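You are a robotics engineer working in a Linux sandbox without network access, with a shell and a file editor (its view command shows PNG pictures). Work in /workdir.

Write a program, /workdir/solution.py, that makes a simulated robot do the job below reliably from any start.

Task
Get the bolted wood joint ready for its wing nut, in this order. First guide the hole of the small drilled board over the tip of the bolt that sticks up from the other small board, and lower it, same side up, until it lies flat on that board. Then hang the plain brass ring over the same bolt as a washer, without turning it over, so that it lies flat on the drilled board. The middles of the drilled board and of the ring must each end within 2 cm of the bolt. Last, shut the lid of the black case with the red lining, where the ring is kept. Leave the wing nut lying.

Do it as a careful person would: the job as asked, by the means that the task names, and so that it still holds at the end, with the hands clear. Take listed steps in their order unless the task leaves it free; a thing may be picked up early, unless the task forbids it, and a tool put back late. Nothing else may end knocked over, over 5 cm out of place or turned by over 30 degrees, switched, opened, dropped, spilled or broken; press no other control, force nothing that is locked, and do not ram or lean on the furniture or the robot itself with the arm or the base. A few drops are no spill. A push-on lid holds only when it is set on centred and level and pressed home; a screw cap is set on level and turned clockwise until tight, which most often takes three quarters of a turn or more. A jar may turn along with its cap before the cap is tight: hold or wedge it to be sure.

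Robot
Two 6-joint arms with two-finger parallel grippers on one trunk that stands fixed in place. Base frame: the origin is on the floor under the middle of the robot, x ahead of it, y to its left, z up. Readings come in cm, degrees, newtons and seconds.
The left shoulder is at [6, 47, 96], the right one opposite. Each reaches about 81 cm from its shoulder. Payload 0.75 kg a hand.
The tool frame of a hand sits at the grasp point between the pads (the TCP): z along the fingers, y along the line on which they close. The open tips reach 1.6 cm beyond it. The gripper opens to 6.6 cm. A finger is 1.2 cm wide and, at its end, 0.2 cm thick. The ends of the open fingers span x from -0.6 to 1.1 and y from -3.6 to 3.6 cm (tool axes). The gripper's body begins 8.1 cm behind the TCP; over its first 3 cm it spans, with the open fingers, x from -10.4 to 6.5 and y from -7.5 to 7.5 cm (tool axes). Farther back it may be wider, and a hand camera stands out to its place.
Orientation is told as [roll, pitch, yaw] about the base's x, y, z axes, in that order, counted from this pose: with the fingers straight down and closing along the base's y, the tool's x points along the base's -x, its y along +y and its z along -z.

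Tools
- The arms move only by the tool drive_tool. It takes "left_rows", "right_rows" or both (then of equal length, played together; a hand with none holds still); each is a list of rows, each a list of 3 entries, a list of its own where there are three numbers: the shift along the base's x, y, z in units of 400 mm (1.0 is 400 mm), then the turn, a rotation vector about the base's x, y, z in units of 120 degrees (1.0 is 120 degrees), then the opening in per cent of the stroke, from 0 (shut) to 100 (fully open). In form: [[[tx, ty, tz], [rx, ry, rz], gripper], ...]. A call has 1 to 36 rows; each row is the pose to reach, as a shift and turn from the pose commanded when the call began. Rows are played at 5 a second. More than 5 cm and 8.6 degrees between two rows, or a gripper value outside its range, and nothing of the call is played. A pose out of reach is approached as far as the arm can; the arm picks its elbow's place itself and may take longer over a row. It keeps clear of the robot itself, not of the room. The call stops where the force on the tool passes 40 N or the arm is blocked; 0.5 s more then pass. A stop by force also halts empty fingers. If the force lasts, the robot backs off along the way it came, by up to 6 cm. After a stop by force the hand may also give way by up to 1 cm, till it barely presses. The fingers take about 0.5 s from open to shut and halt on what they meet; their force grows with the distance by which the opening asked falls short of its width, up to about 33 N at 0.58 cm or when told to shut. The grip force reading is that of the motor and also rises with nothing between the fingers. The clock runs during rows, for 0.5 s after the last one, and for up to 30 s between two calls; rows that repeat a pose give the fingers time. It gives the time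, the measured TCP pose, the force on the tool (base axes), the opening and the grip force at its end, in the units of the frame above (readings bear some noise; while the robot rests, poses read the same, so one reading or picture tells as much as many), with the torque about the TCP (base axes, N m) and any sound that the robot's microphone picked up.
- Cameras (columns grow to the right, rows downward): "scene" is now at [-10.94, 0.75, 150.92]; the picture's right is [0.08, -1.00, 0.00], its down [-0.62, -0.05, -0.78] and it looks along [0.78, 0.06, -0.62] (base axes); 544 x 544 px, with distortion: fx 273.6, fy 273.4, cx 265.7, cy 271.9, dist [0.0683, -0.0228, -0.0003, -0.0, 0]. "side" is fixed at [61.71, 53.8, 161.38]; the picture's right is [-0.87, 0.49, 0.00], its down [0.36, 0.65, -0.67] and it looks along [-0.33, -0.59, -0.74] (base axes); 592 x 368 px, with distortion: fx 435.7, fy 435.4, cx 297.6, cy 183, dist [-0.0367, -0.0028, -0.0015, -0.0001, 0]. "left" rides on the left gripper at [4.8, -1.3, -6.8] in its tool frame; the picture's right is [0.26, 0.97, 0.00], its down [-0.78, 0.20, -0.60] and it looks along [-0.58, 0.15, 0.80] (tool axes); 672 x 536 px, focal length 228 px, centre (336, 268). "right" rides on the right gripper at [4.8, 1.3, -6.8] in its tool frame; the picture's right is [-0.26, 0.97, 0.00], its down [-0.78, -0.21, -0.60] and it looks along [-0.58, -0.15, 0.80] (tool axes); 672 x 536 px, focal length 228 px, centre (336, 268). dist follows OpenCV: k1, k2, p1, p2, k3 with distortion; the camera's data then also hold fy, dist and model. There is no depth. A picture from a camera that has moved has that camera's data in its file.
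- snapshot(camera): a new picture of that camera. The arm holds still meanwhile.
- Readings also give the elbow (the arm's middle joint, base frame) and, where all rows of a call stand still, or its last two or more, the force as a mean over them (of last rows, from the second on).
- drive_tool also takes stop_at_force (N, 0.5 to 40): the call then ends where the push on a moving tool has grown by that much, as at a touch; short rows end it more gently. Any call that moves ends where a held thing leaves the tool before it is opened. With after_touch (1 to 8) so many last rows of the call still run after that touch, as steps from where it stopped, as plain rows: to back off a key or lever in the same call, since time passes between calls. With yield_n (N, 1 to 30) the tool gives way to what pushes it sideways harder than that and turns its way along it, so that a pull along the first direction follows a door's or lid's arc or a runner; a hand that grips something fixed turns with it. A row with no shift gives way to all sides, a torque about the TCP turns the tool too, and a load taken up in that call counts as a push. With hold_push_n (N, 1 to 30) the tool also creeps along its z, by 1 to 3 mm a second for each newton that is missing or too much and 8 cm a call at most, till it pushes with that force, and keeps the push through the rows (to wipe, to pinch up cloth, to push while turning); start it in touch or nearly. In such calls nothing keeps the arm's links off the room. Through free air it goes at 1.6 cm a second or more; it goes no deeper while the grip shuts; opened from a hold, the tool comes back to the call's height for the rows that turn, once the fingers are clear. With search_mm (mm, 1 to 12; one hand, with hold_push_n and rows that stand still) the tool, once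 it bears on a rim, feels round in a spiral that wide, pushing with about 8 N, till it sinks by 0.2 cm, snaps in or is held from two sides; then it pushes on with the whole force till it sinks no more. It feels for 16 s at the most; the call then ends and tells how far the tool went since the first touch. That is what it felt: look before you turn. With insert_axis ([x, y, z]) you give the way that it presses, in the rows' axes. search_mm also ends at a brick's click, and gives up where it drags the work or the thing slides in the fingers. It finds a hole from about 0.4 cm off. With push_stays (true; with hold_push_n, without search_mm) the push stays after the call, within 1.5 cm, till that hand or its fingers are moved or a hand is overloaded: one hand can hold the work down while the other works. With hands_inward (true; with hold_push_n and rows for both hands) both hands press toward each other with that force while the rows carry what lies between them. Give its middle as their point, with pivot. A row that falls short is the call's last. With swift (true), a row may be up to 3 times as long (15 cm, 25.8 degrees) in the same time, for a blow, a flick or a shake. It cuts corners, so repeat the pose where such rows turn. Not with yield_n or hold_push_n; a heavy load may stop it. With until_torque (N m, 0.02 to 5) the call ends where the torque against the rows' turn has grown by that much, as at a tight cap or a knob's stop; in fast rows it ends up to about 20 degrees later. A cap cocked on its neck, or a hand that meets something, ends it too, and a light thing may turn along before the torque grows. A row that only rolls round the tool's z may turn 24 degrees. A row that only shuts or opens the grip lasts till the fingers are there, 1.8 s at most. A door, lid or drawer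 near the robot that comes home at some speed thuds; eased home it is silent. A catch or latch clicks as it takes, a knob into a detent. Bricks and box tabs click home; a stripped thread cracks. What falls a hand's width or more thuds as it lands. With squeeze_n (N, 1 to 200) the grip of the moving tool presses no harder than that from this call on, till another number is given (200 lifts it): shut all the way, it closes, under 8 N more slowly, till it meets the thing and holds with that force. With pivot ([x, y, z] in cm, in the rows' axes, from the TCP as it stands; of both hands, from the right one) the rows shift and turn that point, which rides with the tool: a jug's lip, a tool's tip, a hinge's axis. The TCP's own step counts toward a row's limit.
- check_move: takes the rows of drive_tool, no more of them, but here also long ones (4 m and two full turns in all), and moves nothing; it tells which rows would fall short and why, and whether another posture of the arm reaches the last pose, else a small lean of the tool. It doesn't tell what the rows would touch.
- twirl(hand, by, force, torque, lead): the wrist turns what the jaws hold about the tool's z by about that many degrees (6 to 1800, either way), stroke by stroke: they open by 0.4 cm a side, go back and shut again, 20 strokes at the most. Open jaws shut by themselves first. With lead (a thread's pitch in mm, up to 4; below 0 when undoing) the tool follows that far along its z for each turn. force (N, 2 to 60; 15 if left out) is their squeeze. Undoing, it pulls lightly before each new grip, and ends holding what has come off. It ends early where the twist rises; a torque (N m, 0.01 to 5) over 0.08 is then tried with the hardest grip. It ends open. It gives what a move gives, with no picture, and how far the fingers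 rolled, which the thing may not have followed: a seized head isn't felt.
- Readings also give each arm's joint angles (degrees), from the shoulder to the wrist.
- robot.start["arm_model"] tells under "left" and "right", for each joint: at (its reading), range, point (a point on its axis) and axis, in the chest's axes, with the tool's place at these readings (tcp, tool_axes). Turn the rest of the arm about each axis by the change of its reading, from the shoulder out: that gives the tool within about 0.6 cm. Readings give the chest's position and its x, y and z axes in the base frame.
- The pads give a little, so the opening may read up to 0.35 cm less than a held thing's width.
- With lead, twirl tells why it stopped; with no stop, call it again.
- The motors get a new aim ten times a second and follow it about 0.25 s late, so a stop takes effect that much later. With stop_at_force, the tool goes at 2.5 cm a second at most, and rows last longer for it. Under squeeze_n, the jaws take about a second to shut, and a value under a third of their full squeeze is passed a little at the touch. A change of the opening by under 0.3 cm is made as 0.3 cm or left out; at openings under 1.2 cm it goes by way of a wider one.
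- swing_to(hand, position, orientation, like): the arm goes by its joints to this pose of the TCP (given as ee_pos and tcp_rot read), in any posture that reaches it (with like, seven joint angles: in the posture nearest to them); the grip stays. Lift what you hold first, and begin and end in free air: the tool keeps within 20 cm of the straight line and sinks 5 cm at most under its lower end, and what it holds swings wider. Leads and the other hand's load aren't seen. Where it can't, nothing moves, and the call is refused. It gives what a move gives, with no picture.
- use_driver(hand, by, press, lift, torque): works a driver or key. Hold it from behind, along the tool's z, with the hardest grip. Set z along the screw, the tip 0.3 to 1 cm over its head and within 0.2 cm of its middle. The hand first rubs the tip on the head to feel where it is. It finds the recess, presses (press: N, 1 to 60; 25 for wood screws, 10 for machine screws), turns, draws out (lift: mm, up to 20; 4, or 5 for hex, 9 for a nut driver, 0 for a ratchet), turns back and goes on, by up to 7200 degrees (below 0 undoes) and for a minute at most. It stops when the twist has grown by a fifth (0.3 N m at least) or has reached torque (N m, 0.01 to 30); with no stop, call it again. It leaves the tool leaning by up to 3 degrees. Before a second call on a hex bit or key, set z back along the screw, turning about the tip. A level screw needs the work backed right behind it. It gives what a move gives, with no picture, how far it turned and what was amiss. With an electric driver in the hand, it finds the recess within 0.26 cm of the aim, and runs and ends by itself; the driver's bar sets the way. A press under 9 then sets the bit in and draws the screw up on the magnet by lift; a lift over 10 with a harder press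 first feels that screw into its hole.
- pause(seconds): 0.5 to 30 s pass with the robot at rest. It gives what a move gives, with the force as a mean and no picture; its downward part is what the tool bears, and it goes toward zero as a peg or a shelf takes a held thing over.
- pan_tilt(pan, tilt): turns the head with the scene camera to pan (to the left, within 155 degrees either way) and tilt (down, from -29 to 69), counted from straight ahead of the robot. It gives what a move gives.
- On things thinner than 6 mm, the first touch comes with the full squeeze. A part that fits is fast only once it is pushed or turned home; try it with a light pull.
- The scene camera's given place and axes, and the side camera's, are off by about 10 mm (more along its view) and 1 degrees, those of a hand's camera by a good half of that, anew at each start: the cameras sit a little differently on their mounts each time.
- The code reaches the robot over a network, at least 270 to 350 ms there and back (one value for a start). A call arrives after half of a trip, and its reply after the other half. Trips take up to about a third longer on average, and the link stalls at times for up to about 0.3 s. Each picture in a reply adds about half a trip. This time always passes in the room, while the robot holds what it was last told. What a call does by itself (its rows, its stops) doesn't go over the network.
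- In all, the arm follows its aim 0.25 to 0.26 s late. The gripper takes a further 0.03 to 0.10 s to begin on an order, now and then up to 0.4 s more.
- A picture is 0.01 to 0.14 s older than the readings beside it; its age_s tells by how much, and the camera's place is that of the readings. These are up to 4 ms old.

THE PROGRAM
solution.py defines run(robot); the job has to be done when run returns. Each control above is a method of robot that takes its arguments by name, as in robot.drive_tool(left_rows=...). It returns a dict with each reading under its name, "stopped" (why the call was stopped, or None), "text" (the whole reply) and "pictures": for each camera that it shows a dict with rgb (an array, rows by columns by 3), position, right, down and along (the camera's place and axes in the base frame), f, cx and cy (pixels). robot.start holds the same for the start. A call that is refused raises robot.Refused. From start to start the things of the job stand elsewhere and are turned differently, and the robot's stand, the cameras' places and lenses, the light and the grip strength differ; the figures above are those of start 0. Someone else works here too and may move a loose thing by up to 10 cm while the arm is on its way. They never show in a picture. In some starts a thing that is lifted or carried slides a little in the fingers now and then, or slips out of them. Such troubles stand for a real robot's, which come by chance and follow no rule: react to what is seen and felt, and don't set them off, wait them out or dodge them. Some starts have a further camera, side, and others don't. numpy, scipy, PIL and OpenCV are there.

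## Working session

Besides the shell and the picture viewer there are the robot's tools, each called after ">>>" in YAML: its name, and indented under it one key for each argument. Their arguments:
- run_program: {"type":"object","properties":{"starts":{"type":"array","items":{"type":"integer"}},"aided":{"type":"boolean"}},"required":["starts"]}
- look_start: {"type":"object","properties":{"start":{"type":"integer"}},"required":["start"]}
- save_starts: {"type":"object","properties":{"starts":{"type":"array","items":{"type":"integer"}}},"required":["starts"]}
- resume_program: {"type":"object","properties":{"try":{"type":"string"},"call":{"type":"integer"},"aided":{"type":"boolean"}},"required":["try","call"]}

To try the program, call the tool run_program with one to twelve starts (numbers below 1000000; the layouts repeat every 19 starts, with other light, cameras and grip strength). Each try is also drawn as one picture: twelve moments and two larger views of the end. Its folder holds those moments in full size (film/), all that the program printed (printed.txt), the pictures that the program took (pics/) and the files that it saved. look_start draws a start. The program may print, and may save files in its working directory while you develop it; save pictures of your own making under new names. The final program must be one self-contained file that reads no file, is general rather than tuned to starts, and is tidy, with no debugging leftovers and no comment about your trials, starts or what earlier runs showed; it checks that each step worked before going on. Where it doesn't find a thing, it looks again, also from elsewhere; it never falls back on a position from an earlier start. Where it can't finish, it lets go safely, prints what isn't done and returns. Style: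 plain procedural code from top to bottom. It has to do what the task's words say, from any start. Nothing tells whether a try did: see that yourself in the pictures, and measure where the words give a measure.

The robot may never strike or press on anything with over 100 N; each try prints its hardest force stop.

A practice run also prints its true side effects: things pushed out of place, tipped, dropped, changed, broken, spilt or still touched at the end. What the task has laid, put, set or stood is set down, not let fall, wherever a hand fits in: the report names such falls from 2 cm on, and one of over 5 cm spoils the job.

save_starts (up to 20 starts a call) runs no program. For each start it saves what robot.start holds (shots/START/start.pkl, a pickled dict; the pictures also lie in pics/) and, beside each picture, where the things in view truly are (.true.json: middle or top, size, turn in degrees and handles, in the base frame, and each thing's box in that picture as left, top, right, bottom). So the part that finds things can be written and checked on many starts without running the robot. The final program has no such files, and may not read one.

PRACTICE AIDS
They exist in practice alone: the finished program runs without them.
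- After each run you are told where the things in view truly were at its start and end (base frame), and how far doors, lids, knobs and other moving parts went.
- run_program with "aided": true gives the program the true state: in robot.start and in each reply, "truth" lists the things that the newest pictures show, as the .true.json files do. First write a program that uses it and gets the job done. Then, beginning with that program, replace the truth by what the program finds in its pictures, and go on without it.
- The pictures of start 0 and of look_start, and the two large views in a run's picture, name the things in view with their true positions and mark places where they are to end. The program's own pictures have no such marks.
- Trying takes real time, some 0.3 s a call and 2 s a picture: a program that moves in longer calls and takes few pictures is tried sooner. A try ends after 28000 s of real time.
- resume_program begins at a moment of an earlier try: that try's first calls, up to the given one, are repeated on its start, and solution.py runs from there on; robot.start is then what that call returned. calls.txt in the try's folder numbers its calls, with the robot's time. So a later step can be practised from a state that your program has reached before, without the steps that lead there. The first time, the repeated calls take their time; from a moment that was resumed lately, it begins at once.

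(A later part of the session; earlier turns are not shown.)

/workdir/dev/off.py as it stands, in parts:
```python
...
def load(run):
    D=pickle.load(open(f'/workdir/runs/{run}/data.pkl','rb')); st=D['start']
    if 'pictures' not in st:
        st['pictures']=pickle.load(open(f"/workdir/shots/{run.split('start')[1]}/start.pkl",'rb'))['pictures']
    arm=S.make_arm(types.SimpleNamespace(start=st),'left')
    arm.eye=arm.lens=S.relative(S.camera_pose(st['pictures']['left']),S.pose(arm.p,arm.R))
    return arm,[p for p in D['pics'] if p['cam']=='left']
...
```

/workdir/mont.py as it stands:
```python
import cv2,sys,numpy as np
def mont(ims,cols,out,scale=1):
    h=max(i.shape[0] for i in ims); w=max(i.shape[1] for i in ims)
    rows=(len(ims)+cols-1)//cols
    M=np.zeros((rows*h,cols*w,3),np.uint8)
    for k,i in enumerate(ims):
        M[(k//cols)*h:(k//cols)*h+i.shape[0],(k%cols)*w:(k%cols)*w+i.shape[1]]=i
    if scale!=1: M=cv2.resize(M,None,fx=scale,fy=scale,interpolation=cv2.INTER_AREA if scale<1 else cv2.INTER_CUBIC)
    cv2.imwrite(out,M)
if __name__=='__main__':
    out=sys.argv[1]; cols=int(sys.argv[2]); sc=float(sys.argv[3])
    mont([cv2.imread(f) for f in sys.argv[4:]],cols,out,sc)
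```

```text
truly, at the end (base frame, cm): drilled board middle [47.6, 2.9, 82.8], turned -111.0 degrees; board with bolt middle [47.6, 3.0, 83.1], turned 84.0 degrees; brass ring middle [47.9, 2.8, 84.2], turned -73.0 degrees; red-lined case lid middle [47.0, -19.6, 86.2], turned to -0.0 degrees (shut 0.0, open 104.0); buffing pad middle [43.0, -15.1, 82.9], turned -89.0 degrees; cleaner spray trigger middle [46.7, -35.1, 102.6], turned to -0.0 degrees (shut 0.0, open 22.0); red-lined case middle [47.1, -19.6, 82.5], turned -92.0 degrees; coiled black cable middle [48.9, -23.2, 81.6]; cleaner spray bottle middle [44.3, -37.8, 93.5], turned -132.0 degrees; weed control spray trigger middle [55.9, -34.5, 102.6], turned to -0.0 degrees (shut 0.0, open 22.0); weed control spray bottle middle [53.5, -37.2, 93.5], turned -132.0 degrees; small screwdriver middle [57.7, 26.2, 82.0], turned -2.0 degrees; wing nut middle [62.0, 8.0, 81.0], turned -90.0 degrees; pliers handle middle [53.7, 28.6, 80.4], turned to 0.0 degrees (shut 0.0, open 30.0); pliers middle [53.5, 30.5, 80.4], turned -12.0 degrees; bent chrome tube middle [62.6, 25.3, 81.1], turned -106.0 degrees
truly, parts that move: red-lined case lid turns from 0 (shut) to 104 (open) degrees: 104 at the start, -0 to 104 on the way, -0 at the end; cleaner spray trigger turns from 0 (shut) to 22 (open) degrees: -0 at the start, -0 to -0 on the way, -0 at the end; weed control spray trigger turns from 0 (shut) to 22 (open) degrees: -0 at the start, -0 to -0 on the way, -0 at the end; smoked plastic case lid turns from 0 (shut) to 100 (open) degrees: -0 at the start, -0 to -0 on the way, -0 at the end; pliers handle turns from 0 (shut) to 30 (open) degrees: 0 at the start, 0 to 0 on the way, 0 at the end; oilstone box lid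 turns from 0 (shut) to 108 (open) degrees: 108 at the start, 108 to 108 on the way, 108 at the end; parts organiser lid turns from 0 (shut) to 92 (open) degrees: -0 at the start, -0 to -0 on the way, -0 at the end; clear storage box lid turns from 0 (shut) to 100 (open) degrees: -0 at the start, -0 to -0 on the way, -0 at the end

start 95: the program ran to its end; ended at 178 s after 100 calls; force stops 0; side effects: none; picture: runs/033_start95/film.png
truly, at the start (base frame, cm): drilled board middle [39.1, 24.4, 80.9], turned -90.0 degrees; board with bolt middle [44.4, 6.4, 83.1], turned 22.0 degrees; brass ring middle [37.9, -10.3, 85.4], turned -90.0 degrees; red-lined case lid middle [52.7, -15.4, 92.2], turned to 104.0 degrees (shut 0.0, open 104.0); cleaner spray trigger middle [41.7, -30.1, 102.6], turned to -0.0 degrees (shut 0.0, open 22.0); weed control spray trigger middle [50.9, -29.5, 102.6], turned to -0.0 degrees (shut 0.0, open 22.0); cleaner spray bottle middle [39.3, -32.8, 93.5], turned -132.0 degrees; buffing pad middle [37.9, -10.3, 82.9], turned -90.0 degrees; weed control spray bottle middle [48.5, -32.2, 93.5], turned -132.0 degrees; red-lined case middle [42.0, -14.8, 82.5], turned -93.0 degrees; coiled black cable middle [43.8, -18.4, 81.6]; glue bottle cap middle [30.8, -48.3, 91.1], turned -150.0 degrees; smoked plastic case lid middle [69.9, -12.2, 104.3], turned to -0.0 degrees (shut 0.0, open 100.0); wing nut middle [57.0, 13.0, 81.0], turned -90.0 degrees; smoked plastic case middle [70.0, -12.2, 101.0], turned -90.0 degrees; small screwdriver middle [52.7, 31.2, 82.0], turned -2.0 degrees
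truly, at the end (base frame, cm): drilled board middle [44.5, 6.8, 82.8], turned -110.0 degrees; board with bolt middle [44.5, 6.8, 83.1], turned 22.0 degrees; brass ring middle [44.8, 6.9, 84.2], turned -64.0 degrees; red-lined case lid middle [42.0, -14.8, 86.2], turned to -0.0 degrees (shut 0.0, open 104.0); buffing pad middle [37.9, -10.2, 82.9], turned -90.0 degrees; cleaner spray trigger middle [41.7, -30.1, 102.6], turned to -0.0 degrees (shut 0.0, open 22.0); red-lined case middle [42.0, -14.8, 82.5], turned -93.0 degrees; coiled black cable middle [43.8, -18.4, 81.6]; cleaner spray bottle middle [39.3, -32.8, 93.5], turned -132.0 degrees; weed control spray trigger middle [50.9, -29.5, 102.6], turned to -0.0 degrees (shut 0.0, open 22.0); weed control spray bottle middle [48.5, -32.2, 93.5], turned -132.0 degrees; small screwdriver middle [52.7, 31.2, 82.0], turned -2.0 degrees; wing nut middle [57.0, 13.0, 81.0], turned -90.0 degrees; pliers handle middle [48.7, 33.6, 80.4], turned to 0.0 degrees (shut 0.0, open 30.0); pliers middle [48.5, 35.5, 80.4], turned -12.0 degrees; bent chrome tube middle [57.7, 30.3, 81.1], turned -106.0 degrees
truly, parts that move: red-lined case lid turns from 0 (shut) to 104 (open) degrees: 104 at the start, -0 to 104 on the way, -0 at the end; cleaner spray trigger turns from 0 (shut) to 22 (open) degrees: -0 at the start, -0 to -0 on the way, -0 at the end; weed control spray trigger turns from 0 (shut) to 22 (open) degrees: -0 at the start, -0 to -0 on the way, -0 at the end; smoked plastic case lid turns from 0 (shut) to 100 (open) degrees: -0 at the start, -0 to -0 on the way, -0 at the end; pliers handle turns from 0 (shut) to 30 (open) degrees: 0 at the start, 0 to 0 on the way, 0 at the end; parts organiser lid turns from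 0 (shut) to 92 (open) degrees: -0 at the start, -0 to -0 on the way, -0 at the end; clear storage box lid turns from 0 (shut) to 100 (open) degrees: -0 at the start, -0 to -0 on the way, -0 at the end

start 96: the program ran to its end; ended at 184 s after 106 calls; force stops 0; side effects: none; picture: runs/033_start96/film.png
truly, at the start (base frame, cm): drilled board middle [44.2, 20.6, 80.9], turned -90.0 degrees; board with bolt middle [49.9, 4.2, 83.1], turned -50.0 degrees; brass ring middle [42.9, -15.3, 85.4], turned -90.0 degrees; red-lined case lid middle [57.7, -20.4, 92.2], turned to 104.0 degrees (shut 0.0, open 104.0); cleaner spray trigger middle [46.7, -35.1, 102.6], turned to -0.0 degrees (shut 0.0, open 22.0); weed control spray trigger middle [55.9, -34.5, 102.6], turned to -0.0 degrees (shut 0.0, open 22.0); cleaner spray bottle middle [44.3, -37.8, 93.5], turned -132.0 degrees; buffing pad middle [42.9, -15.3, 82.9], turned -90.0 degrees; weed control spray bottle middle [53.5, -37.2, 93.5], turned -132.0 degrees; red-lined case middle [47.0, -19.8, 82.5], turned -93.0 degrees; coiled black cable middle [48.8, -23.4, 81.6]; glue bottle cap middle [35.8, -53.3, 91.1], turned -150.0 degrees; glue bottle middle [35.8, -53.3, 86.2], turned -150.0 degrees; putty tin middle [46.3, -58.5, 90.8], turned -150.0 degrees; steel rod middle [50.3, -61.2, 97.2], turned 2.0 degrees; wax tin middle [45.3, -58.5, 85.0], turned -150.0 degrees
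truly, at the end (base frame, cm): drilled board middle [49.9, 3.9, 82.8], turned -108.0 degrees; board with bolt middle [49.9, 3.8, 83.1], turned -50.0 degrees; brass ring middle [49.9, 3.7, 84.2], turned -70.0 degrees; red-lined case lid middle [46.9, -19.9, 86.2], turned to -0.0 degrees (shut 0.0, open 104.0); buffing pad middle [42.9, -15.4, 82.9], turned -90.0 degrees; cleaner spray trigger middle [46.7, -35.1, 102.6], turned to -0.0 degrees (shut 0.0, open 22.0); red-lined case middle [47.0, -19.9, 82.5], turned -92.0 degrees; coiled black cable middle [48.8, -23.5, 81.6]; cleaner spray bottle middle [44.3, -37.8, 93.5], turned -132.0 degrees; weed control spray trigger middle [55.9, -34.5, 102.6], turned to -0.0 degrees (shut 0.0, open 22.0); weed control spray bottle middle [53.5, -37.2, 93.5], turned -132.0 degrees; small screwdriver middle [57.7, 26.2, 82.0], turned -2.0 degrees; wing nut middle [62.0, 8.0, 81.0], turned -90.0 degrees; pliers handle middle [53.7, 28.6, 80.4], turned to 0.0 degrees (shut 0.0, open 30.0); 40 mm bolt middle [64.7, -11.8, 80.9], turned -75.0 degrees; pliers middle [53.5, 30.5, 80.4], turned -12.0 degrees
truly, parts that move: red-lined case lid turns from 0 (shut) to 104 (open) degrees: 104 at the start, -0 to 104 on the way, -0 at the end; cleaner spray trigger turns from 0 (shut) to 22 (open) degrees: -0 at the start, -0 to -0 on the way, -0 at the end; weed control spray trigger turns from 0 (shut) to 22 (open) degrees: -0 at the start, -0 to -0 on the way, -0 at the end; pliers handle turns from 0 (shut) to 30 (open) degrees: 0 at the start, 0 to 0 on the way, 0 at the end; oilstone box lid turns from 0 (shut) to 108 (open) degrees: 108 at the start, 108 to 108 on the way, 108 at the end; parts organiser lid turns from 0 (shut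) to 92 (open) degrees: -0 at the start, -0 to -0 on the way, -0 at the end; smoked plastic case lid turns from 0 (shut) to 100 (open) degrees: -0 at the start, -0 to -0 on the way, -0 at the end; clear storage box lid turns from 0 (shut) to 100 (open) degrees: -0 at the start, -0 to -0 on the way, -0 at the end

start 97: the program ran to its end; ended at 245 s after 154 calls; force stops 1, the hardest at 40 N; side effects: none; picture: runs/033_start97/film.png
truly, at the start (base frame, cm): drilled board middle [42.2, 16.3, 80.9], turned -90.0 degrees; board with bolt middle [39.2, 4.8, 83.1], turned 30.0 degrees; brass ring middle [37.9, -15.3, 85.4], turned -90.0 degrees; red-lined case lid middle [52.7, -20.4, 92.2], turned to 104.0 degrees (shut 0.0, open 104.0); cleaner spray trigger middle [41.7, -35.1, 102.6], turned to -0.0 degrees (shut 0.0, open 22.0); weed control spray trigger middle [50.9, -34.5, 102.6], turned to -0.0 degrees (shut 0.0, open 22.0); cleaner spray bottle middle [39.3, -37.8, 93.5], turned -132.0 degrees; buffing pad middle [37.9, -15.3, 82.9], turned -90.0 degrees; red-lined case middle [42.0, -19.8, 82.5], turned -93.0 degrees; weed control spray bottle middle [48.5, -37.2, 93.5], turned -132.0 degrees; coiled black cable middle [43.8, -23.4, 81.6]; glue bottle cap middle [30.8, -53.3, 91.1], turned -150.0 degrees; wing nut middle [57.0, 8.0, 81.0], turned -90.0 degrees; small screwdriver middle [52.7, 26.2, 82.0], turned -2.0 degrees; smoked plastic case lid middle [69.9, -17.1, 104.3], turned to -0.0 degrees (shut 0.0, open 100.0); 30 mm bolt middle [59.6, -2.0, 80.9], turned -75.0 degrees
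truly, at the end (base frame, cm): drilled board middle [39.3, 5.2, 82.8], turned -115.0 degrees; board with bolt middle [39.4, 5.1, 83.1], turned 30.0 degrees; brass ring middle [39.4, 4.8, 84.2], turned -74.0 degrees; red-lined case lid middle [42.0, -19.9, 86.2], turned to -0.0 degrees (shut 0.0, open 104.0); buffing pad middle [37.8, -15.6, 82.9], turned -90.0 degrees; cleaner spray trigger middle [41.7, -35.1, 102.6], turned to -0.0 degrees (shut 0.0, open 22.0); red-lined case middle [42.1, -19.9, 82.5], turned -93.0 degrees; coiled black cable middle [43.9, -23.5, 81.6]; cleaner spray bottle middle [39.3, -37.8, 93.5], turned -132.0 degrees; weed control spray bottle middle [48.5, -37.2, 93.5], turned -132.0 degrees; small screwdriver middle [52.7, 26.2, 82.0], turned -2.0 degrees; wing nut middle [57.0, 8.0, 81.0], turned -90.0 degrees; 50 mm bolt middle [59.9, -21.6, 80.9], turned -75.0 degrees; 40 mm bolt middle [59.7, -11.8, 80.9], turned -75.0 degrees; pliers handle middle [48.7, 28.6, 80.4], turned to 0.0 degrees (shut 0.0, open 30.0); pliers middle [48.5, 30.5, 80.4], turned -12.0 degrees
truly, parts that move: red-lined case lid turns from 0 (shut) to 104 (open) degrees: 104 at the start, -0 to 104 on the way, -0 at the end; cleaner spray trigger turns from 0 (shut) to 22 (open) degrees: -0 at the start, -0 to -0 on the way, -0 at the end; weed control spray trigger turns from 0 (shut) to 22 (open) degrees: -0 at the start, -0 to -0 on the way, -0 at the end; smoked plastic case lid turns from 0 (shut) to 100 (open) degrees: -0 at the start, -0 to -0 on the way, -0 at the end; pliers handle turns from 0 (shut) to 30 (open) degrees: 0 at the start, 0 to 0 on the way, 0 at the end; clear storage box lid turns from 0 (shut) to 100 (open) degrees: -0 at the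 start, -0 to -0 on the way, -0 at the end; parts organiser lid turns from 0 (shut) to 92 (open) degrees: -0 at the start, -0 to -0 on the way, -0 at the end
hang_ring: something is in the hand's way
check_ring: the ring is not round the bolt
hang_ring: the left hand was stopped: stopped in row 2 (left hand): the force on the tool passed its limit at 40 N (the readings are from after the stop); the commanded pose is now the measured one
check_ring: the ring is not round the bolt

start 98: the program ran to its end; ended at 180 s after 107 calls; force stops 0; side effects: none; picture: runs/033_start98/film.png
truly, at the start (base frame, cm): drilled board middle [37.3, 19.0, 80.9], turned -90.0 degrees; board with bolt middle [39.6, 4.6, 83.1], turned -95.0 degrees; brass ring middle [37.9, -15.3, 85.4], turned -90.0 degrees; red-lined case lid middle [52.7, -20.4, 92.2], turned to 104.0 degrees (shut 0.0, open 104.0); cleaner spray trigger middle [41.7, -35.1, 102.6], turned to -0.0 degrees (shut 0.0, open 22.0); weed control spray trigger middle [50.9, -34.5, 102.6], turned to -0.0 degrees (shut 0.0, open 22.0); cleaner spray bottle middle [39.3, -37.8, 93.5], turned -132.0 degrees; buffing pad middle [37.9, -15.3, 82.9], turned -90.0 degrees; red-lined case middle [42.0, -19.8, 82.5], turned -93.0 degrees; weed control spray bottle middle [48.5, -37.2, 93.5], turned -132.0 degrees; coiled black cable middle [43.8, -23.4, 81.6]; glue bottle cap middle [30.8, -53.3, 91.1], turned -150.0 degrees; wing nut middle [57.0, 8.0, 81.0], turned -90.0 degrees; smoked plastic case lid middle [69.9, -17.2, 104.3], turned to -0.0 degrees (shut 0.0, open 100.0); small screwdriver middle [52.7, 26.2, 82.0], turned -2.0 degrees; smoked plastic case middle [70.0, -17.2, 101.0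], turned -90.0 degrees
truly, at the end (base frame, cm): drilled board middle [39.9, 4.7, 82.8], turned -114.0 degrees; board with bolt middle [39.8, 4.7, 83.1], turned -95.0 degrees; brass ring middle [40.1, 4.7, 84.2], turned -73.0 degrees; red-lined case lid middle [42.0, -19.8, 86.2], turned to -0.0 degrees (shut 0.0, open 104.0); cleaner spray trigger middle [41.7, -35.1, 102.6], turned to -0.0 degrees (shut 0.0, open 22.0); buffing pad middle [38.1, -15.2, 82.9], turned -90.0 degrees; red-lined case middle [42.1, -19.8, 82.5], turned -93.0 degrees; coiled black cable middle [43.9, -23.5, 81.6]; weed control spray trigger middle [50.9, -34.5, 102.6], turned to -0.0 degrees (shut 0.0, open 22.0); cleaner spray bottle middle [39.3, -37.8, 93.5], turned -132.0 degrees; weed control spray bottle middle [48.5, -37.2, 93.5], turned -132.0 degrees; small screwdriver middle [52.7, 26.2, 82.0], turned -2.0 degrees; wing nut middle [57.0, 8.0, 81.0], turned -90.0 degrees; pliers handle middle [48.7, 28.6, 80.4], turned to 0.0 degrees (shut 0.0, open 30.0); pliers middle [48.5, 30.5, 80.4], turned -12.0 degrees; bent chrome tube middle [57.7, 25.3, 81.1], turned -106.0 degrees
truly, parts that move: red-lined case lid turns from 0 (shut) to 104 (open) degrees: 104 at the start, -0 to 104 on the way, -0 at the end; cleaner spray trigger turns from 0 (shut) to 22 (open) degrees: -0 at the start, -0 to -0 on the way, -0 at the end; weed control spray trigger turns from 0 (shut) to 22 (open) degrees: -0 at the start, -0 to -0 on the way, -0 at the end; smoked plastic case lid turns from 0 (shut) to 100 (open) degrees: -0 at the start, -0 to -0 on the way, -0 at the end; pliers handle turns from 0 (shut) to 30 (open) degrees: 0 at the start, 0 to 0 on the way, 0 at the end; parts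 organiser lid turns from 0 (shut) to 92 (open) degrees: -0 at the start, -0 to -0 on the way, -0 at the end; clear storage box lid turns from 0 (shut) to 100 (open) degrees: -0 at the start, -0 to -0 on the way, -0 at the end

start 99: the program ran to its end; ended at 254 s after 164 calls; force stops 0; side effects: none; picture: runs/033_start99/film.png
truly, at the start (base frame, cm): drilled board middle [41.4, 21.0, 80.9], turned -90.0 degrees; board with bolt middle [39.1, 6.2, 83.1], turned -84.0 degrees; brass ring middle [37.9, -15.3, 85.4], turned -90.0 degrees; red-lined case lid middle [52.7, -20.4, 92.2], turned to 104.0 degrees (shut 0.0, open 104.0); cleaner spray trigger middle [41.7, -35.1, 102.6], turned to -0.0 degrees (shut 0.0, open 22.0); weed control spray trigger middle [50.9, -34.5, 102.6], turned to -0.0 degrees (shut 0.0, open 22.0); buffing pad middle [37.9, -15.3, 82.9], turned -90.0 degrees; cleaner spray bottle middle [39.3, -37.8, 93.5], turned -132.0 degrees; red-lined case middle [42.0, -19.8, 82.5], turned -93.0 degrees; coiled black cable middle [43.8, -23.4, 81.6]; weed control spray bottle middle [48.5, -37.2, 93.5], turned -132.0 degrees; smoked plastic case lid middle [69.9, -17.2, 104.3], turned to -0.0 degrees (shut 0.0, open 100.0); small screwdriver middle [52.7, 26.2, 82.0], turned -2.0 degrees; glue bottle cap middle [30.8, -53.3, 91.1], turned -150.0 degrees; wing nut middle [57.0, 8.0, 81.0], turned -90.0 degrees; smoked plastic case middle [70.0, -17.2, 101.0], turned -90.0 degrees
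truly, at the end (base frame, cm): drilled board middle [39.3, 5.8, 82.8], turned -113.0 degrees; board with bolt middle [39.2, 5.9, 83.1], turned -84.0 degrees; brass ring middle [39.5, 5.8, 84.2], turned -72.0 degrees; red-lined case lid middle [42.0, -20.0, 86.2], turned to -0.0 degrees (shut 0.0, open 104.0); cleaner spray trigger middle [41.7, -35.1, 102.6], turned to -0.0 degrees (shut 0.0, open 22.0); buffing pad middle [37.8, -15.5, 82.9], turned -90.0 degrees; red-lined case middle [42.0, -20.0, 82.5], turned -92.0 degrees; coiled black cable middle [43.8, -23.6, 81.6]; weed control spray trigger middle [50.9, -34.5, 102.6], turned to -0.0 degrees (shut 0.0, open 22.0); cleaner spray bottle middle [39.3, -37.8, 93.5], turned -132.0 degrees; weed control spray bottle middle [48.5, -37.2, 93.5], turned -132.0 degrees; small screwdriver middle [52.7, 26.2, 82.0], turned -2.0 degrees; wing nut middle [57.0, 8.0, 81.0], turned -90.0 degrees; pliers handle middle [48.7, 28.6, 80.4], turned to 0.0 degrees (shut 0.0, open 30.0); pliers middle [48.5, 30.5, 80.4], turned -12.0 degrees; smoked plastic case middle [70.0, -17.2, 101.0], turned -90.0 degrees
truly, parts that move: red-lined case lid turns from 0 (shut) to 104 (open) degrees: 104 at the start, -0 to 104 on the way, -0 at the end; cleaner spray trigger turns from 0 (shut) to 22 (open) degrees: -0 at the start, -0 to -0 on the way, -0 at the end; weed control spray trigger turns from 0 (shut) to 22 (open) degrees: -0 at the start, -0 to -0 on the way, -0 at the end; smoked plastic case lid turns from 0 (shut) to 100 (open) degrees: -0 at the start, -0 to -0 on the way, -0 at the end; pliers handle turns from 0 (shut) to 30 (open) degrees: 0 at the start, 0 to 0 on the way, 0 at the end; hand drill crank turns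 from 0 (shut) to 360 (open) degrees: 0 at the start, 0 to 0 on the way, 0 at the end; hand drill chuck turns from 0 (shut) to 360 (open) degrees: 0 at the start, 0 to 0 on the way, 0 at the end; parts organiser lid turns from 0 (shut) to 92 (open) degrees: -0 at the start, -0 to -0 on the way, -0 at the end

start 100: the program ran to its end; ended at 216 s after 131 calls; force stops 0; side effects: none; picture: runs/033_start100/film.png
truly, at the start (base frame, cm): drilled board middle [35.3, 15.3, 80.9], turned -90.0 degrees; board with bolt middle [34.0, -1.9, 83.1], turned 5.0 degrees; brass ring middle [32.9, -15.3, 85.4], turned -90.0 degrees; red-lined case lid middle [47.7, -20.4, 92.2], turned to 104.0 degrees (shut 0.0, open 104.0); cleaner spray trigger middle [36.7, -35.1, 102.6], turned to -0.0 degrees (shut 0.0, open 22.0); weed control spray trigger middle [45.9, -34.5, 102.6], turned to -0.0 degrees (shut 0.0, open 22.0); cleaner spray bottle middle [34.3, -37.8, 93.5], turned -132.0 degrees; weed control spray bottle middle [43.5, -37.2, 93.5], turned -132.0 degrees; buffing pad middle [32.9, -15.3, 82.9], turned -90.0 degrees; glue bottle cap middle [26.3, -53.1, 91.1], turned -153.0 degrees; coiled black cable middle [38.8, -23.4, 81.6]; red-lined case middle [37.0, -19.8, 82.5], turned -93.0 degrees; wing nut middle [52.0, 8.0, 81.0], turned -90.0 degrees; smoked plastic case lid middle [64.9, -17.2, 104.3], turned to -0.0 degrees (shut 0.0, open 100.0); small screwdriver middle [47.7, 26.2, 82.0], turned -2.0 degrees; steel rod middle [40.5, -61.2, 97.2], turned 1.0 degrees
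truly, at the end (base frame, cm): drilled board middle [34.0, -1.9, 82.8], turned -105.0 degrees; board with bolt middle [34.0, -1.9, 83.1], turned 5.0 degrees; brass ring middle [34.2, -1.9, 84.2], turned -76.0 degrees; red-lined case lid middle [37.0, -19.8, 86.2], turned to -0.0 degrees (shut 0.0, open 104.0); buffing pad middle [33.1, -15.2, 82.9], turned -90.0 degrees; cleaner spray trigger middle [36.7, -35.1, 102.6], turned to -0.0 degrees (shut 0.0, open 22.0); red-lined case middle [37.1, -19.8, 82.5], turned -93.0 degrees; coiled black cable middle [38.9, -23.4, 81.6]; weed control spray trigger middle [45.9, -34.5, 102.6], turned to -0.0 degrees (shut 0.0, open 22.0); cleaner spray bottle middle [34.3, -37.8, 93.5], turned -132.0 degrees; weed control spray bottle middle [43.5, -37.2, 93.5], turned -132.0 degrees; small screwdriver middle [47.7, 26.2, 82.0], turned -2.0 degrees; wing nut middle [52.0, 8.0, 81.0], turned -90.0 degrees; pliers handle middle [43.7, 28.6, 80.4], turned to 0.0 degrees (shut 0.0, open 30.0); pliers middle [43.5, 30.5, 80.4], turned -12.0 degrees; bent chrome tube middle [52.7, 25.3, 81.1], turned -106.0 degrees
truly, parts that move: red-lined case lid turns from 0 (shut) to 104 (open) degrees: 104 at the start, -0 to 104 on the way, -0 at the end; cleaner spray trigger turns from 0 (shut) to 22 (open) degrees: -0 at the start, -0 to -0 on the way, -0 at the end; weed control spray trigger turns from 0 (shut) to 22 (open) degrees: -0 at the start, -0 to -0 on the way, -0 at the end; smoked plastic case lid turns from 0 (shut) to 100 (open) degrees: -0 at the start, -0 to -0 on the way, -0 at the end; pliers handle turns from 0 (shut) to 30 (open) degrees: 0 at the start, 0 to 0 on the way, 0 at the end; oilstone box lid turns from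 0 (shut) to 108 (open) degrees: 108 at the start, 108 to 108 on the way, 108 at the end; parts organiser lid turns from 0 (shut) to 92 (open) degrees: -0 at the start, -0 to -0 on the way, -0 at the end; clear storage box lid turns from 0 (shut) to 100 (open) degrees: -0 at the start, -0 to -0 on the way, -0 at the end
mount_board: the hand could not close in
check_board: the drilled board is not on the bolt

start 101: the program ran to its end; ended at 203 s after 125 calls; force stops 0; side effects: none; picture: runs/033_start101/film.png
truly, at the start (base frame, cm): drilled board middle [39.9, 20.4, 80.9], turned -90.0 degrees; board with bolt middle [44.6, 5.7, 83.1], turned -80.0 degrees; brass ring middle [37.9, -15.3, 85.4], turned -90.0 degrees; red-lined case lid middle [52.7, -20.4, 92.2], turned to 104.0 degrees (shut 0.0, open 104.0); cleaner spray trigger middle [41.7, -35.1, 102.6], turned to -0.0 degrees (shut 0.0, open 22.0); weed control spray trigger middle [50.9, -34.5, 102.6], turned to -0.0 degrees (shut 0.0, open 22.0); cleaner spray bottle middle [39.3, -37.8, 93.5], turned -132.0 degrees; weed control spray bottle middle [48.5, -37.2, 93.5], turned -132.0 degrees; buffing pad middle [37.9, -15.3, 82.9], turned -90.0 degrees; coiled black cable middle [43.8, -23.4, 81.6]; red-lined case middle [42.0, -19.8, 82.5], turned -93.0 degrees; glue bottle cap middle [30.8, -53.3, 91.1], turned -150.0 degrees; glue bottle middle [30.8, -53.3, 86.2], turned -150.0 degrees; smoked plastic case lid middle [69.9, -17.1, 104.3], turned to -0.0 degrees (shut 0.0, open 100.0); smoked plastic case middle [70.0, -17.1, 101.0], turned -90.0 degrees; putty tin middle [41.3, -58.5, 90.8], turned -150.0 degrees
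truly, at the end (base frame, cm): drilled board middle [44.7, 5.7, 82.8], turned -111.0 degrees; board with bolt middle [44.6, 5.8, 83.1], turned -80.0 degrees; brass ring middle [45.0, 5.6, 84.2], turned -73.0 degrees; red-lined case lid middle [42.1, -19.8, 86.2], turned to -0.0 degrees (shut 0.0, open 104.0); buffing pad middle [38.2, -15.1, 82.9], turned -89.0 degrees; cleaner spray trigger middle [41.7, -35.1, 102.6], turned to -0.0 degrees (shut 0.0, open 22.0); red-lined case middle [42.2, -19.8, 82.5], turned -93.0 degrees; coiled black cable middle [44.0, -23.4, 81.6]; cleaner spray bottle middle [39.3, -37.8, 93.5], turned -132.0 degrees; weed control spray trigger middle [50.9, -34.5, 102.6], turned to -0.0 degrees (shut 0.0, open 22.0); weed control spray bottle middle [48.5, -37.2, 93.5], turned -132.0 degrees; small screwdriver middle [52.7, 26.2, 82.0], turned -2.0 degrees; wing nut middle [57.0, 8.0, 81.0], turned -90.0 degrees; pliers handle middle [48.7, 28.6, 80.4], turned to 0.0 degrees (shut 0.0, open 30.0); pliers middle [48.5, 30.5, 80.4], turned -12.0 degrees; bent chrome tube middle [57.6, 25.3, 81.1], turned -106.0 degrees
truly, parts that move: red-lined case lid turns from 0 (shut) to 104 (open) degrees: 104 at the start, -0 to 104 on the way, -0 at the end; cleaner spray trigger turns from 0 (shut) to 22 (open) degrees: -0 at the start, -0 to -0 on the way, -0 at the end; weed control spray trigger turns from 0 (shut) to 22 (open) degrees: -0 at the start, -0 to -0 on the way, -0 at the end; smoked plastic case lid turns from 0 (shut) to 100 (open) degrees: -0 at the start, -0 to -0 on the way, -0 at the end; pliers handle turns from 0 (shut) to 30 (open) degrees: 0 at the start, 0 to 0 on the way, 0 at the end; oilstone box lid turns from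 0 (shut) to 108 (open) degrees: 108 at the start, 108 to 108 on the way, 108 at the end; parts organiser lid turns from 0 (shut) to 92 (open) degrees: -0 at the start, -0 to -0 on the way, -0 at the end; clear storage box lid turns from 0 (shut) to 100 (open) degrees: -0 at the start, -0 to -0 on the way, -0 at the end

start 102: the program ran to its end; ended at 187 s after 109 calls; force stops 0; side effects: none; picture: runs/033_start102/film.png
truly, at the start (base frame, cm): drilled board middle [39.6, 23.1, 80.9], turned -90.0 degrees; board with bolt middle [44.6, 13.0, 83.1], turned -173.0 degrees; brass ring middle [37.9, -10.3, 85.4], turned -90.0 degrees; red-lined case lid middle [52.7, -15.4, 92.2], turned to 104.0 degrees (shut 0.0, open 104.0); cleaner spray trigger middle [41.7, -30.1, 102.6], turned to -0.0 degrees (shut 0.0, open 22.0); weed control spray trigger middle [50.9, -29.5, 102.6], turned to -0.0 degrees (shut 0.0, open 22.0); cleaner spray bottle middle [39.3, -32.8, 93.5], turned -132.0 degrees; buffing pad middle [37.9, -10.3, 82.9], turned -90.0 degrees; weed control spray bottle middle [48.5, -32.2, 93.5], turned -132.0 degrees; red-lined case middle [42.0, -14.8, 82.5], turned -93.0 degrees; coiled black cable middle [43.8, -18.4, 81.6]; glue bottle cap middle [30.8, -48.3, 91.1], turned -150.0 degrees; glue bottle middle [30.8, -48.3, 86.2], turned -150.0 degrees; smoked plastic case lid middle [69.9, -12.2, 104.3], turned to -0.0 degrees (shut 0.0, open 100.0); wing nut middle [57.0, 13.0, 81.0], turned -90.0 degrees; small screwdriver middle [52.7, 31.2, 82.0], turned -2.0 degrees
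truly, at the end (base frame, cm): drilled board middle [44.7, 12.9, 82.8], turned -105.0 degrees; board with bolt middle [44.6, 13.0, 83.1], turned -173.0 degrees; brass ring middle [44.9, 12.9, 84.2], turned -66.0 degrees; red-lined case lid middle [41.7, -14.9, 86.2], turned to -0.0 degrees (shut 0.0, open 104.0); buffing pad middle [37.6, -10.6, 82.9], turned -89.0 degrees; cleaner spray trigger middle [41.7, -30.1, 102.6], turned to -0.0 degrees (shut 0.0, open 22.0); red-lined case middle [41.8, -15.0, 82.5], turned -92.0 degrees; coiled black cable middle [43.6, -18.6, 81.6]; cleaner spray bottle middle [39.3, -32.8, 93.5], turned -132.0 degrees; weed control spray trigger middle [50.9, -29.5, 102.6], turned to -0.0 degrees (shut 0.0, open 22.0); weed control spray bottle middle [48.5, -32.2, 93.5], turned -132.0 degrees; small screwdriver middle [52.7, 31.2, 82.0], turned -2.0 degrees; 50 mm bolt middle [59.9, -16.6, 80.9], turned -75.0 degrees; wing nut middle [57.0, 13.0, 81.0], turned -90.0 degrees; pliers handle middle [48.7, 33.6, 80.4], turned to 0.0 degrees (shut 0.0, open 30.0); pliers middle [48.5, 35.5, 80.4], turned -12.0 degrees
truly, parts that move: red-lined case lid turns from 0 (shut) to 104 (open) degrees: 104 at the start, 0 to 104 on the way, -0 at the end; cleaner spray trigger turns from 0 (shut) to 22 (open) degrees: -0 at the start, -0 to -0 on the way, -0 at the end; weed control spray trigger turns from 0 (shut) to 22 (open) degrees: -0 at the start, -0 to -0 on the way, -0 at the end; smoked plastic case lid turns from 0 (shut) to 100 (open) degrees: -0 at the start, -0 to -0 on the way, -0 at the end; pliers handle turns from 0 (shut) to 30 (open) degrees: 0 at the start, 0 to 0 on the way, 0 at the end; clear storage box lid turns from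 0 (shut) to 100 (open) degrees: -0 at the start, -0 to -0 on the way, -0 at the end; parts organiser lid turns from 0 (shut) to 92 (open) degrees: -0 at the start, -0 to -0 on the way, -0 at the end
mount_board: the thing slipped out of the fingers
check_board: the drilled board is not on the bolt
```

```bash
cd /workdir && for s in 97 93 99; do echo == $s; python - <<EOF
import json,glob,numpy as np
for f in sorted(glob.glob('runs/033_start$s/pics/*_left.json')):
    d=json.load(open(f))
    c=d.get('camera',d)
    print(f.split('/')[-1][:3], np.round(c['position'],1).tolist(), end=' | ')
print()
EOF
done
```

```text
== 97
000 [23.9, 3.3, 117.3] | 007 [36.9, 13.4, 113.1] | 009 [38.6, 15.7, 108.2] | 013 [44.7, 17.2, 108.9] | 015 [42.6, 21.4, 108.7] | 019 [42.5, 17.5, 101.2] | 021 [42.3, 17.6, 94.6] | 024 [42.6, 17.4, 92.1] | 026 [42.6, 17.4, 90.1] | 028 [42.5, 17.4, 90.0] | 033 [37.4, 19.0, 97.8] | 037 [40.3, 5.8, 98.0] | 039 [40.1, 5.6, 97.4] | 041 [40.1, 5.7, 97.0] | 053 [36.2, 7.8, 100.6] | 056 [36.4, 7.9, 106.1] | 059 [33.6, -12.2, 106.0] | 063 [39.2, -13.7, 99.3] | 074 [36.4, 8.2, 100.8] | 076 [33.5, 7.1, 100.6] | 080 [34.7, 10.6, 100.6] | 082 [34.6, 10.6, 106.2] | 086 [31.3, -11.5, 106.2] | 089 [38.8, -13.9, 99.5] | 092 [38.2, -13.9, 96.3] | 094 [38.4, -13.8, 95.4] | 096 [38.4, -13.8, 95.3] | 099 [38.4, -14.0, 94.5] | 101 [38.2, -14.0, 94.7] | 114 [36.3, 8.2, 100.6] | 117 [33.6, 7.2, 100.9] | 120 [34.8, 10.4, 100.4] | 122 [34.7, 10.4, 106.5] | 126 [31.8, -11.3, 105.9] | 128 [38.5, -13.6, 99.5] | 130 [38.3, -14.0, 96.3] | 133 [38.1, -14.1, 95.2] | 135 [38.1, -14.0, 94.7] | 141 [39.3, 6.6, 97.2] | 149 [36.6, 8.3, 101.4] | 152 [34.0, 11.7, 108.4] | 175 [33.8, 11.9, 108.8] | 185 [33.8, 11.9, 108.8] | 
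== 93
000 [23.6, 4.9, 117.3] | 008 [36.7, 13.3, 113.2] | 010 [38.6, 15.4, 107.8] | 012 [44.7, 17.2, 107.9] | 016 [42.6, 21.2, 107.8] | 019 [45.8, 25.4, 100.3] | 021 [46.0, 25.6, 94.5] | 024 [46.0, 25.7, 91.9] | 026 [45.8, 25.8, 89.5] | 029 [45.9, 25.8, 89.5] | 034 [50.6, 20.9, 98.0] | 037 [53.8, 7.6, 97.7] | 040 [53.1, 7.9, 97.0] | 045 [53.6, 8.2, 97.6] | 047 [53.2, 7.8, 97.2] | 052 [53.7, 8.1, 97.8] | 054 [53.3, 8.0, 97.3] | 060 [53.7, 8.4, 97.8] | 062 [53.2, 8.0, 97.3] | 064 [53.2, 7.9, 96.7] | 069 [53.8, 8.4, 98.0] | 072 [53.2, 8.5, 97.1] | 077 [53.7, 8.8, 97.9] | 079 [53.3, 8.6, 97.2] | 084 [53.7, 9.0, 98.0] | 086 [53.2, 8.7, 97.1] | 092 [53.5, 9.0, 98.0] | 094 [53.2, 8.6, 97.2] | 096 [53.1, 8.7, 96.6] | 108 [48.4, 10.4, 101.0] | 110 [48.4, 10.3, 105.6] | 112 [39.1, -7.1, 105.1] | 115 [44.0, -8.0, 98.1] | 117 [44.0, -8.4, 96.4] | 119 [44.1, -8.4, 94.7] | 125 [52.2, 8.8, 97.2] | 133 [48.5, 10.2, 101.2] | 138 [38.6, 18.0, 107.2] | 160 [38.4, 18.0, 106.7] | 169 [38.4, 18.0, 106.6] | 
== 99
000 [23.5, 5.4, 117.3] | 008 [36.9, 13.2, 113.1] | 010 [38.6, 15.2, 107.9] | 012 [44.8, 17.1, 107.8] | 016 [42.6, 21.0, 107.8] | 017 [42.6, 21.0, 107.6] | 020 [41.3, 20.9, 101.5] | 022 [41.3, 21.2, 95.4] | 024 [41.1, 21.1, 92.4] | 027 [41.1, 21.0, 90.3] | 029 [41.0, 21.0, 90.1] | 034 [38.9, 34.6, 97.9] | 037 [38.8, 34.6, 98.8] | 039 [33.8, 34.5, 100.6] | 043 [31.3, 12.8, 105.9] | 045 [36.3, 23.1, 105.8] | 049 [39.2, 6.0, 98.5] | 051 [39.2, 6.2, 97.4] | 056 [39.2, 6.6, 98.2] | 058 [39.2, 6.2, 97.4] | 063 [39.3, 6.5, 98.2] | 065 [39.0, 6.2, 97.5] | 070 [39.2, 6.6, 98.3] | 072 [39.1, 6.4, 97.2] | 075 [38.9, 6.1, 97.0] | 080 [39.0, 6.4, 98.3] | 082 [39.0, 6.2, 97.1] | 087 [39.0, 6.3, 98.3] | 089 [39.0, 6.2, 97.2] | 093 [38.9, 6.4, 97.7] | 095 [39.1, 6.3, 97.0] | 097 [39.0, 6.2, 97.1] | 101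 [38.9, 6.4, 97.8] | 103 [38.9, 6.3, 97.2] | 107 [38.9, 6.6, 97.7] | 109 [38.9, 6.4, 96.9] | 111 [38.8, 6.2, 97.1] | 116 [38.9, 6.5, 98.4] | 118 [38.8, 6.3, 97.4] | 129 [35.2, 8.2, 100.8] | 132 [35.1, 8.3, 106.3] | 135 [32.4, -12.5, 106.2] | 137 [36.8, -14.5, 99.0] | 140 [37.5, -14.4, 96.9] | 142 [37.4, -14.4, 95.4] | 144 [37.2, -14.5, 95.3] | 151 [38.3, 6.6, 97.6] | 159 [35.5, 7.7, 101.7] | 163 [32.3, 10.9, 108.5] | 184 [32.0, 11.0, 108.8] | 194 [32.0, 11.0, 108.9] | 
```

```bash
cd /workdir && P=runs/033_start97/pics && python mont.py /tmp/a.png 4 0.6 $P/059_left.png $P/063_left.png $P/086_left.png $P/089_left.png $P/092_left.png $P/094_left.png $P/099_left.png $P/101_left.png $P/128_left.png $P/130_left.png $P/133_left.png $P/135_left.png; sed -n 52,115p runs/033_start97/calls.txt | tr '\n' ';'; ls runs/033_start97; cat runs/033_start97/printed.txt
```

```text
52 78.1 s drive_tool;53 79.8 s drive_tool;54 81.4 s drive_tool;55 83.4 s drive_tool;56 84.8 s drive_tool;57 88.0 s drive_tool;58 89.2 s drive_tool;59 89.5 s snapshot;60 91.8 s drive_tool;61 92.1 s snapshot;62 94.7 s drive_tool;63 95.9 s drive_tool;64 96.2 s snapshot;65 98.1 s drive_tool;66 98.4 s snapshot;67 102.0 s drive_tool;68 103.2 s drive_tool;69 103.5 s snapshot;70 105.9 s drive_tool;71 107.1 s drive_tool;72 107.4 s snapshot;73 109.4 s drive_tool;74 109.7 s snapshot;75 111.2 s drive_tool;76 111.6 s snapshot;77 112.9 s drive_tool;78 113.2 s snapshot;79 114.6 s drive_tool;80 114.9 s snapshot;81 116.2 s drive_tool;82 116.6 s snapshot;83 118.5 s drive_tool;84 120.3 s drive_tool;85 121.8 s drive_tool;86 123.0 s drive_tool;87 124.8 s drive_tool;88 126.6 s drive_tool;89 128.6 s drive_tool;90 130.4 s drive_tool;91 133.6 s drive_tool;92 134.8 s drive_tool;93 135.1 s snapshot;94 137.3 s drive_tool;95 137.6 s snapshot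;96 140.2 s drive_tool;97 141.4 s drive_tool;98 141.7 s snapshot;99 143.6 s drive_tool;100 144.0 s snapshot;101 147.5 s drive_tool;102 148.7 s drive_tool;103 149.1 s snapshot;104 151.3 s drive_tool;105 151.6 s snapshot;106 153.6 s drive_tool;107 153.9 s snapshot;108 155.5 s drive_tool;109 155.8 s snapshot;110 157.2 s drive_tool;111 157.5 s snapshot;112 159.5 s drive_tool;113 161.3 s drive_tool;114 164.4 s drive_tool;115 165.7 s drive_tool;calls.txt
film
film.png
pics
printed.txt
solution.py
hang_ring: something is in the hand's way
check_ring: the ring is not round the bolt
hang_ring: the left hand was stopped: stopped in row 2 (left hand): the force on the tool passed its limit at 40 N (the readings are from after the stop); the commanded pose is now the measured one
check_ring: the ring is not round the bolt
```

View /tmp/a.png

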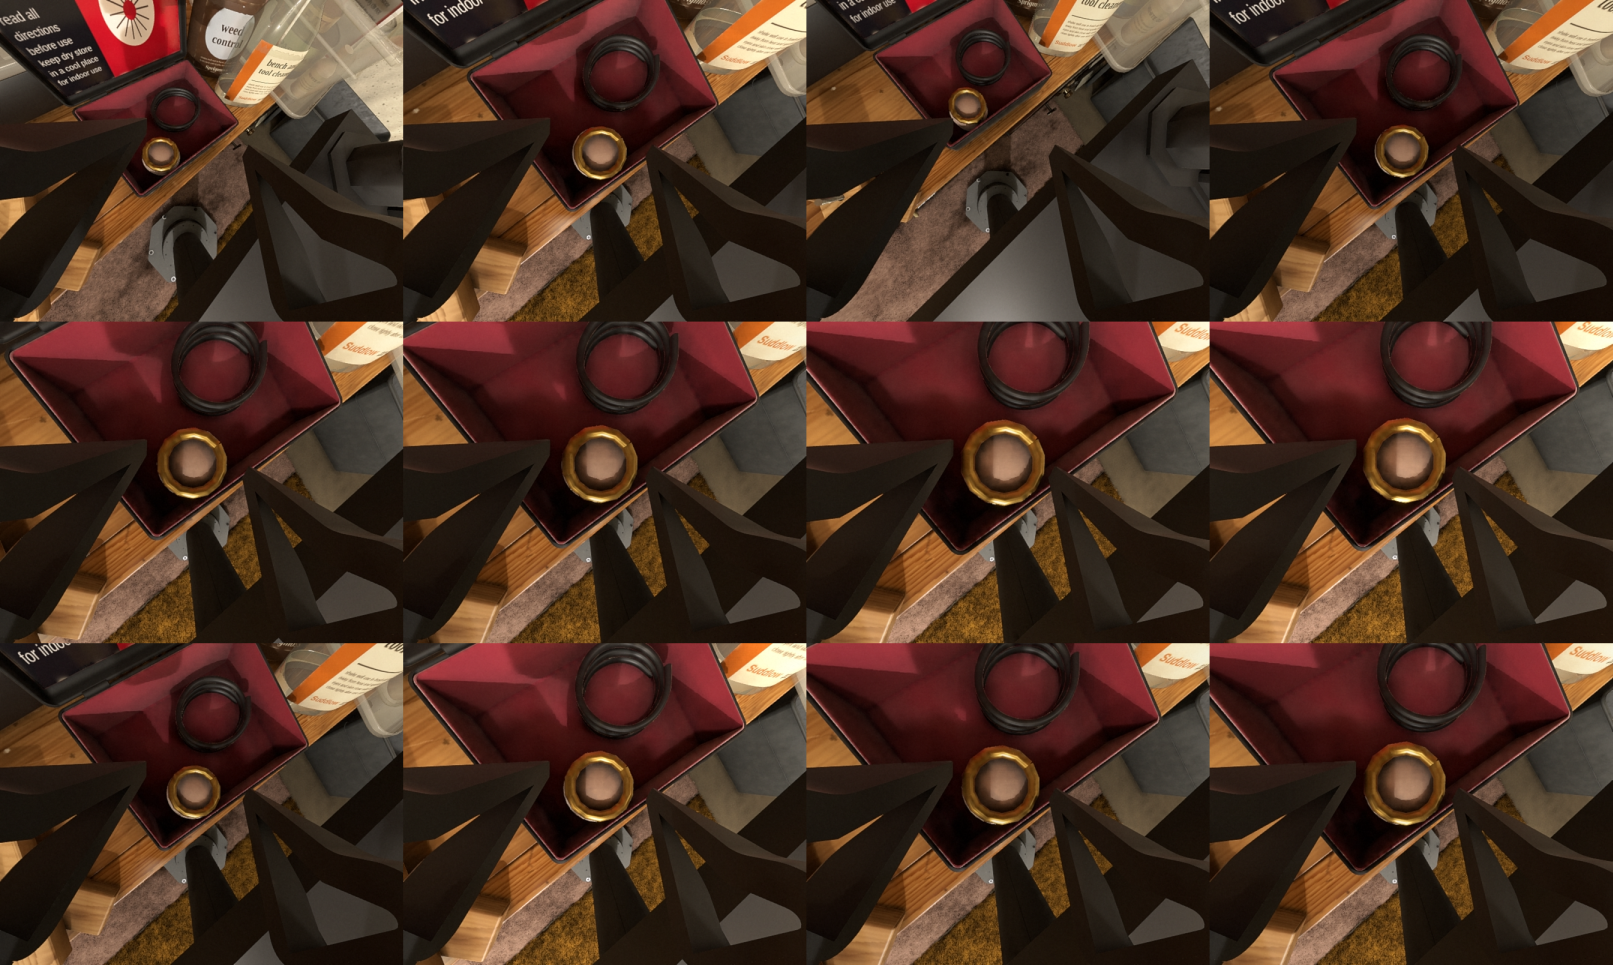

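```bash
cd /workdir && cp solution.py dev/final_033.txt && cat build.sh dev/lg.sh && cat dev/dbg.py && grep -n "DEV" dev/p*.py
```

```text
#!/bin/bash
# development build
cd /workdir; cat dev/p[0-9]_*.py dev/dbg.py ${1:+dev/$1.py} > solution.py; python3 -m pyflakes solution.py 2>/dev/null | head; python3 -c "import ast;ast.parse(open('/workdir/solution.py').read())"
#!/bin/bash
# lg.sh run [pattern]
awk '/\[pic/{p=$2; next} {print p, $0}' /workdir/runs/$1/log.txt | grep -E "${2:-.}" | cut -c1-${3:-150}


import pickle, time, sys
PICS = []
MOVES = []
LOG = None
np.set_printoptions(precision=2, suppress=True, linewidth=220, legacy='1.25')
def log(*a):
    print(*[round(x, 2) if isinstance(x, float) else x for x in a], file=LOG, flush=True)
LEFT = []
def dev_start(robot, left):
    global LOG
    LEFT.append(left)
    LOG = open('log.txt', 'w')
def snapshot(arm):
    r = arm.robot.snapshot(camera=arm.name)
    f = sys._getframe(1)
    while f.f_code.co_name in ('look', 'look_past_board', 'look_past_ring'): f = f.f_back
    p = dict(r['pictures'][arm.name]); p['cam'] = arm.name; p['tag'] = f.f_code.co_name
    p['read'] = {k: v for k, v in r.items() if k != 'pictures'}
    p['last'] = {k: v for k, v in arm.reply.items() if k != 'pictures'}
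    p['state'] = {k: getattr(arm, k) for k in ('skew', 'bench', 'lens', 'eye', 'held') if hasattr(arm, k)}
    q = dict(p); q['rgb'] = cv2.imencode('.png', np.asarray(p['rgb']), [cv2.IMWRITE_PNG_COMPRESSION, 1])[1]
    PICS.append(q)
    log(f"  [pic {len(PICS) - 1} {p['tag']}] t={arm.reply['t']}")
    return p
def truth(name):
    for p in PICS[::-1]:
        for t in p['read'].get('truth', []):
            if t['name'] == name:
                return t
def dev_offset():
    a, b = truth('drilled board'), truth('board with bolt')
    return a and b and ('true', np.array(b['centre']) - a['centre'] + [0, 0, 4.05], a['tilt'])
def dump(robot):
    start = dict(robot.start); start['pictures'] = {k: {a: b for a, b in v.items() if a != 'rgb'} for k, v in start.get('pictures', {}).items()}
    pickle.dump(dict(pics=PICS, start=start, moves=MOVES), open('data.pkl', 'wb'))
    del PICS[:], MOVES[:]
_run = run
def run(robot):
    try:
        _run(robot)
    finally:
        dump(robot)
dev/p1_motion.py:143:    MOVES.append((arm.name, path[0], path[-1], arm.slack, slack, arm.q, len(commands), rest, done, sys._getframe(2).f_code.co_name, arm.reply["t"]))  # DEV
dev/p2_vision.py:49:    view.picture = picture  # DEV
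dev/p2_vision.py:166:    thing.dbg = pixels, agrees, found  # DEV
dev/p3_things.py:91:            log("    tilted", tilted.at, slant(tilted), tilted.match)  # DEV
dev/p3_things.py:95:        log("    board", long, bolt, board.at, round(board.at[2] - height, 2), board.match, board.shown, float(contrast))  # DEV
dev/p3_things.py:115:    log("  face", float(likeness))  # DEV
dev/p3_things.py:143:    log("    tip", x, face ** 2, wood ** 2, tip ** 2, area)  # DEV
dev/p3_things.py:170:    log("    ring", [(r.at, round(float(r.match[0]), 2), round(float(r.shown[0]), 2)) for r in rings])  # DEV
dev/p3_things.py:207:        log("    case", case.at, np.array(case.match), np.array(case.shown))  # DEV
dev/p4_task.py:26:    log("skew", turn_between(np.eye(3), left.skew), left.bench, left.lens.at)  # DEV
dev/p4_task.py:70:        log("  close", heights[stage], thing.at, np.degrees(thing.axes[:2, 2]), off)  # DEV
dev/p4_task.py:88:        log("  squeeze", squeeze + more, arm.opening, arm.reply["left_grip_force"])  # DEV
dev/p4_task.py:91:    log("  grip", arm.opening)  # DEV
dev/p4_task.py:119:        log("  lower", above, dev_offset())  # DEV
dev/p4_task.py:121:            look(arm)  # DEV
dev/p4_task.py:153:        look(LEFT[-1])  # DEV
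dev/p4_task.py:154:        log("TROUBLE", action.__name__, trouble, arm.reply["t"], arm.p, arm.opening, arm.heard, truth("drilled board"), truth("brass ring"))  # DEV
dev/p4_task.py:191:    log("    held", relative(board, view.hand).at, np.degrees(board.axes[:2, 2]), np.array(board.match))  # DEV
dev/p4_task.py:240:    look(arm); log("  hung", arm.p, truth("drilled board"))  # DEV
dev/p4_task.py:283:    log("  hover", gap, mouth - tip, aside, dev_offset())  # DEV
dev/p4_task.py:330:        log("bolt", scene.bolted.at, scene.bolted.mark, heading)  # DEV
dev/p4_task.py:393:    log("  ring true", truth("brass ring") and ring.at - truth("brass ring")["centre"], arm.bench - 80)  # DEV
dev/p4_task.py:401:    log("  held ring", relative(ring, view.hand).at - arm.held.at, np.degrees(ring.axes[:2, 2]), ring.match)  # DEV
dev/p4_task.py:412:    log("  joint below", found.at - joint.at, found.match, found.shown)  # DEV
dev/p4_task.py:439:        log("  ring laid", ring and ring.at - place.at)  # DEV
dev/p4_task.py:484:        log("  rim", found and (found.at - case.at, slant(found), found.at - truth("red-lined case")["centre"]), turn_between(np.eye(3), arm.skew))  # DEV
dev/p4_task.py:497:        log("  straddle", shift, arm.p - start)  # DEV
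dev/p4_task.py:523:        log("  press", arm.p, arm.reply["right_wrist_force"], arm.heard)  # DEV
dev/p4_task.py:530:    log("  open", stands_open(view, scene.case))  # DEV
dev/p4_task.py:551:    dev_start(robot, left)  # DEV
```

```bash
cd /workdir && ./build.sh
```

```text
(no output)
```

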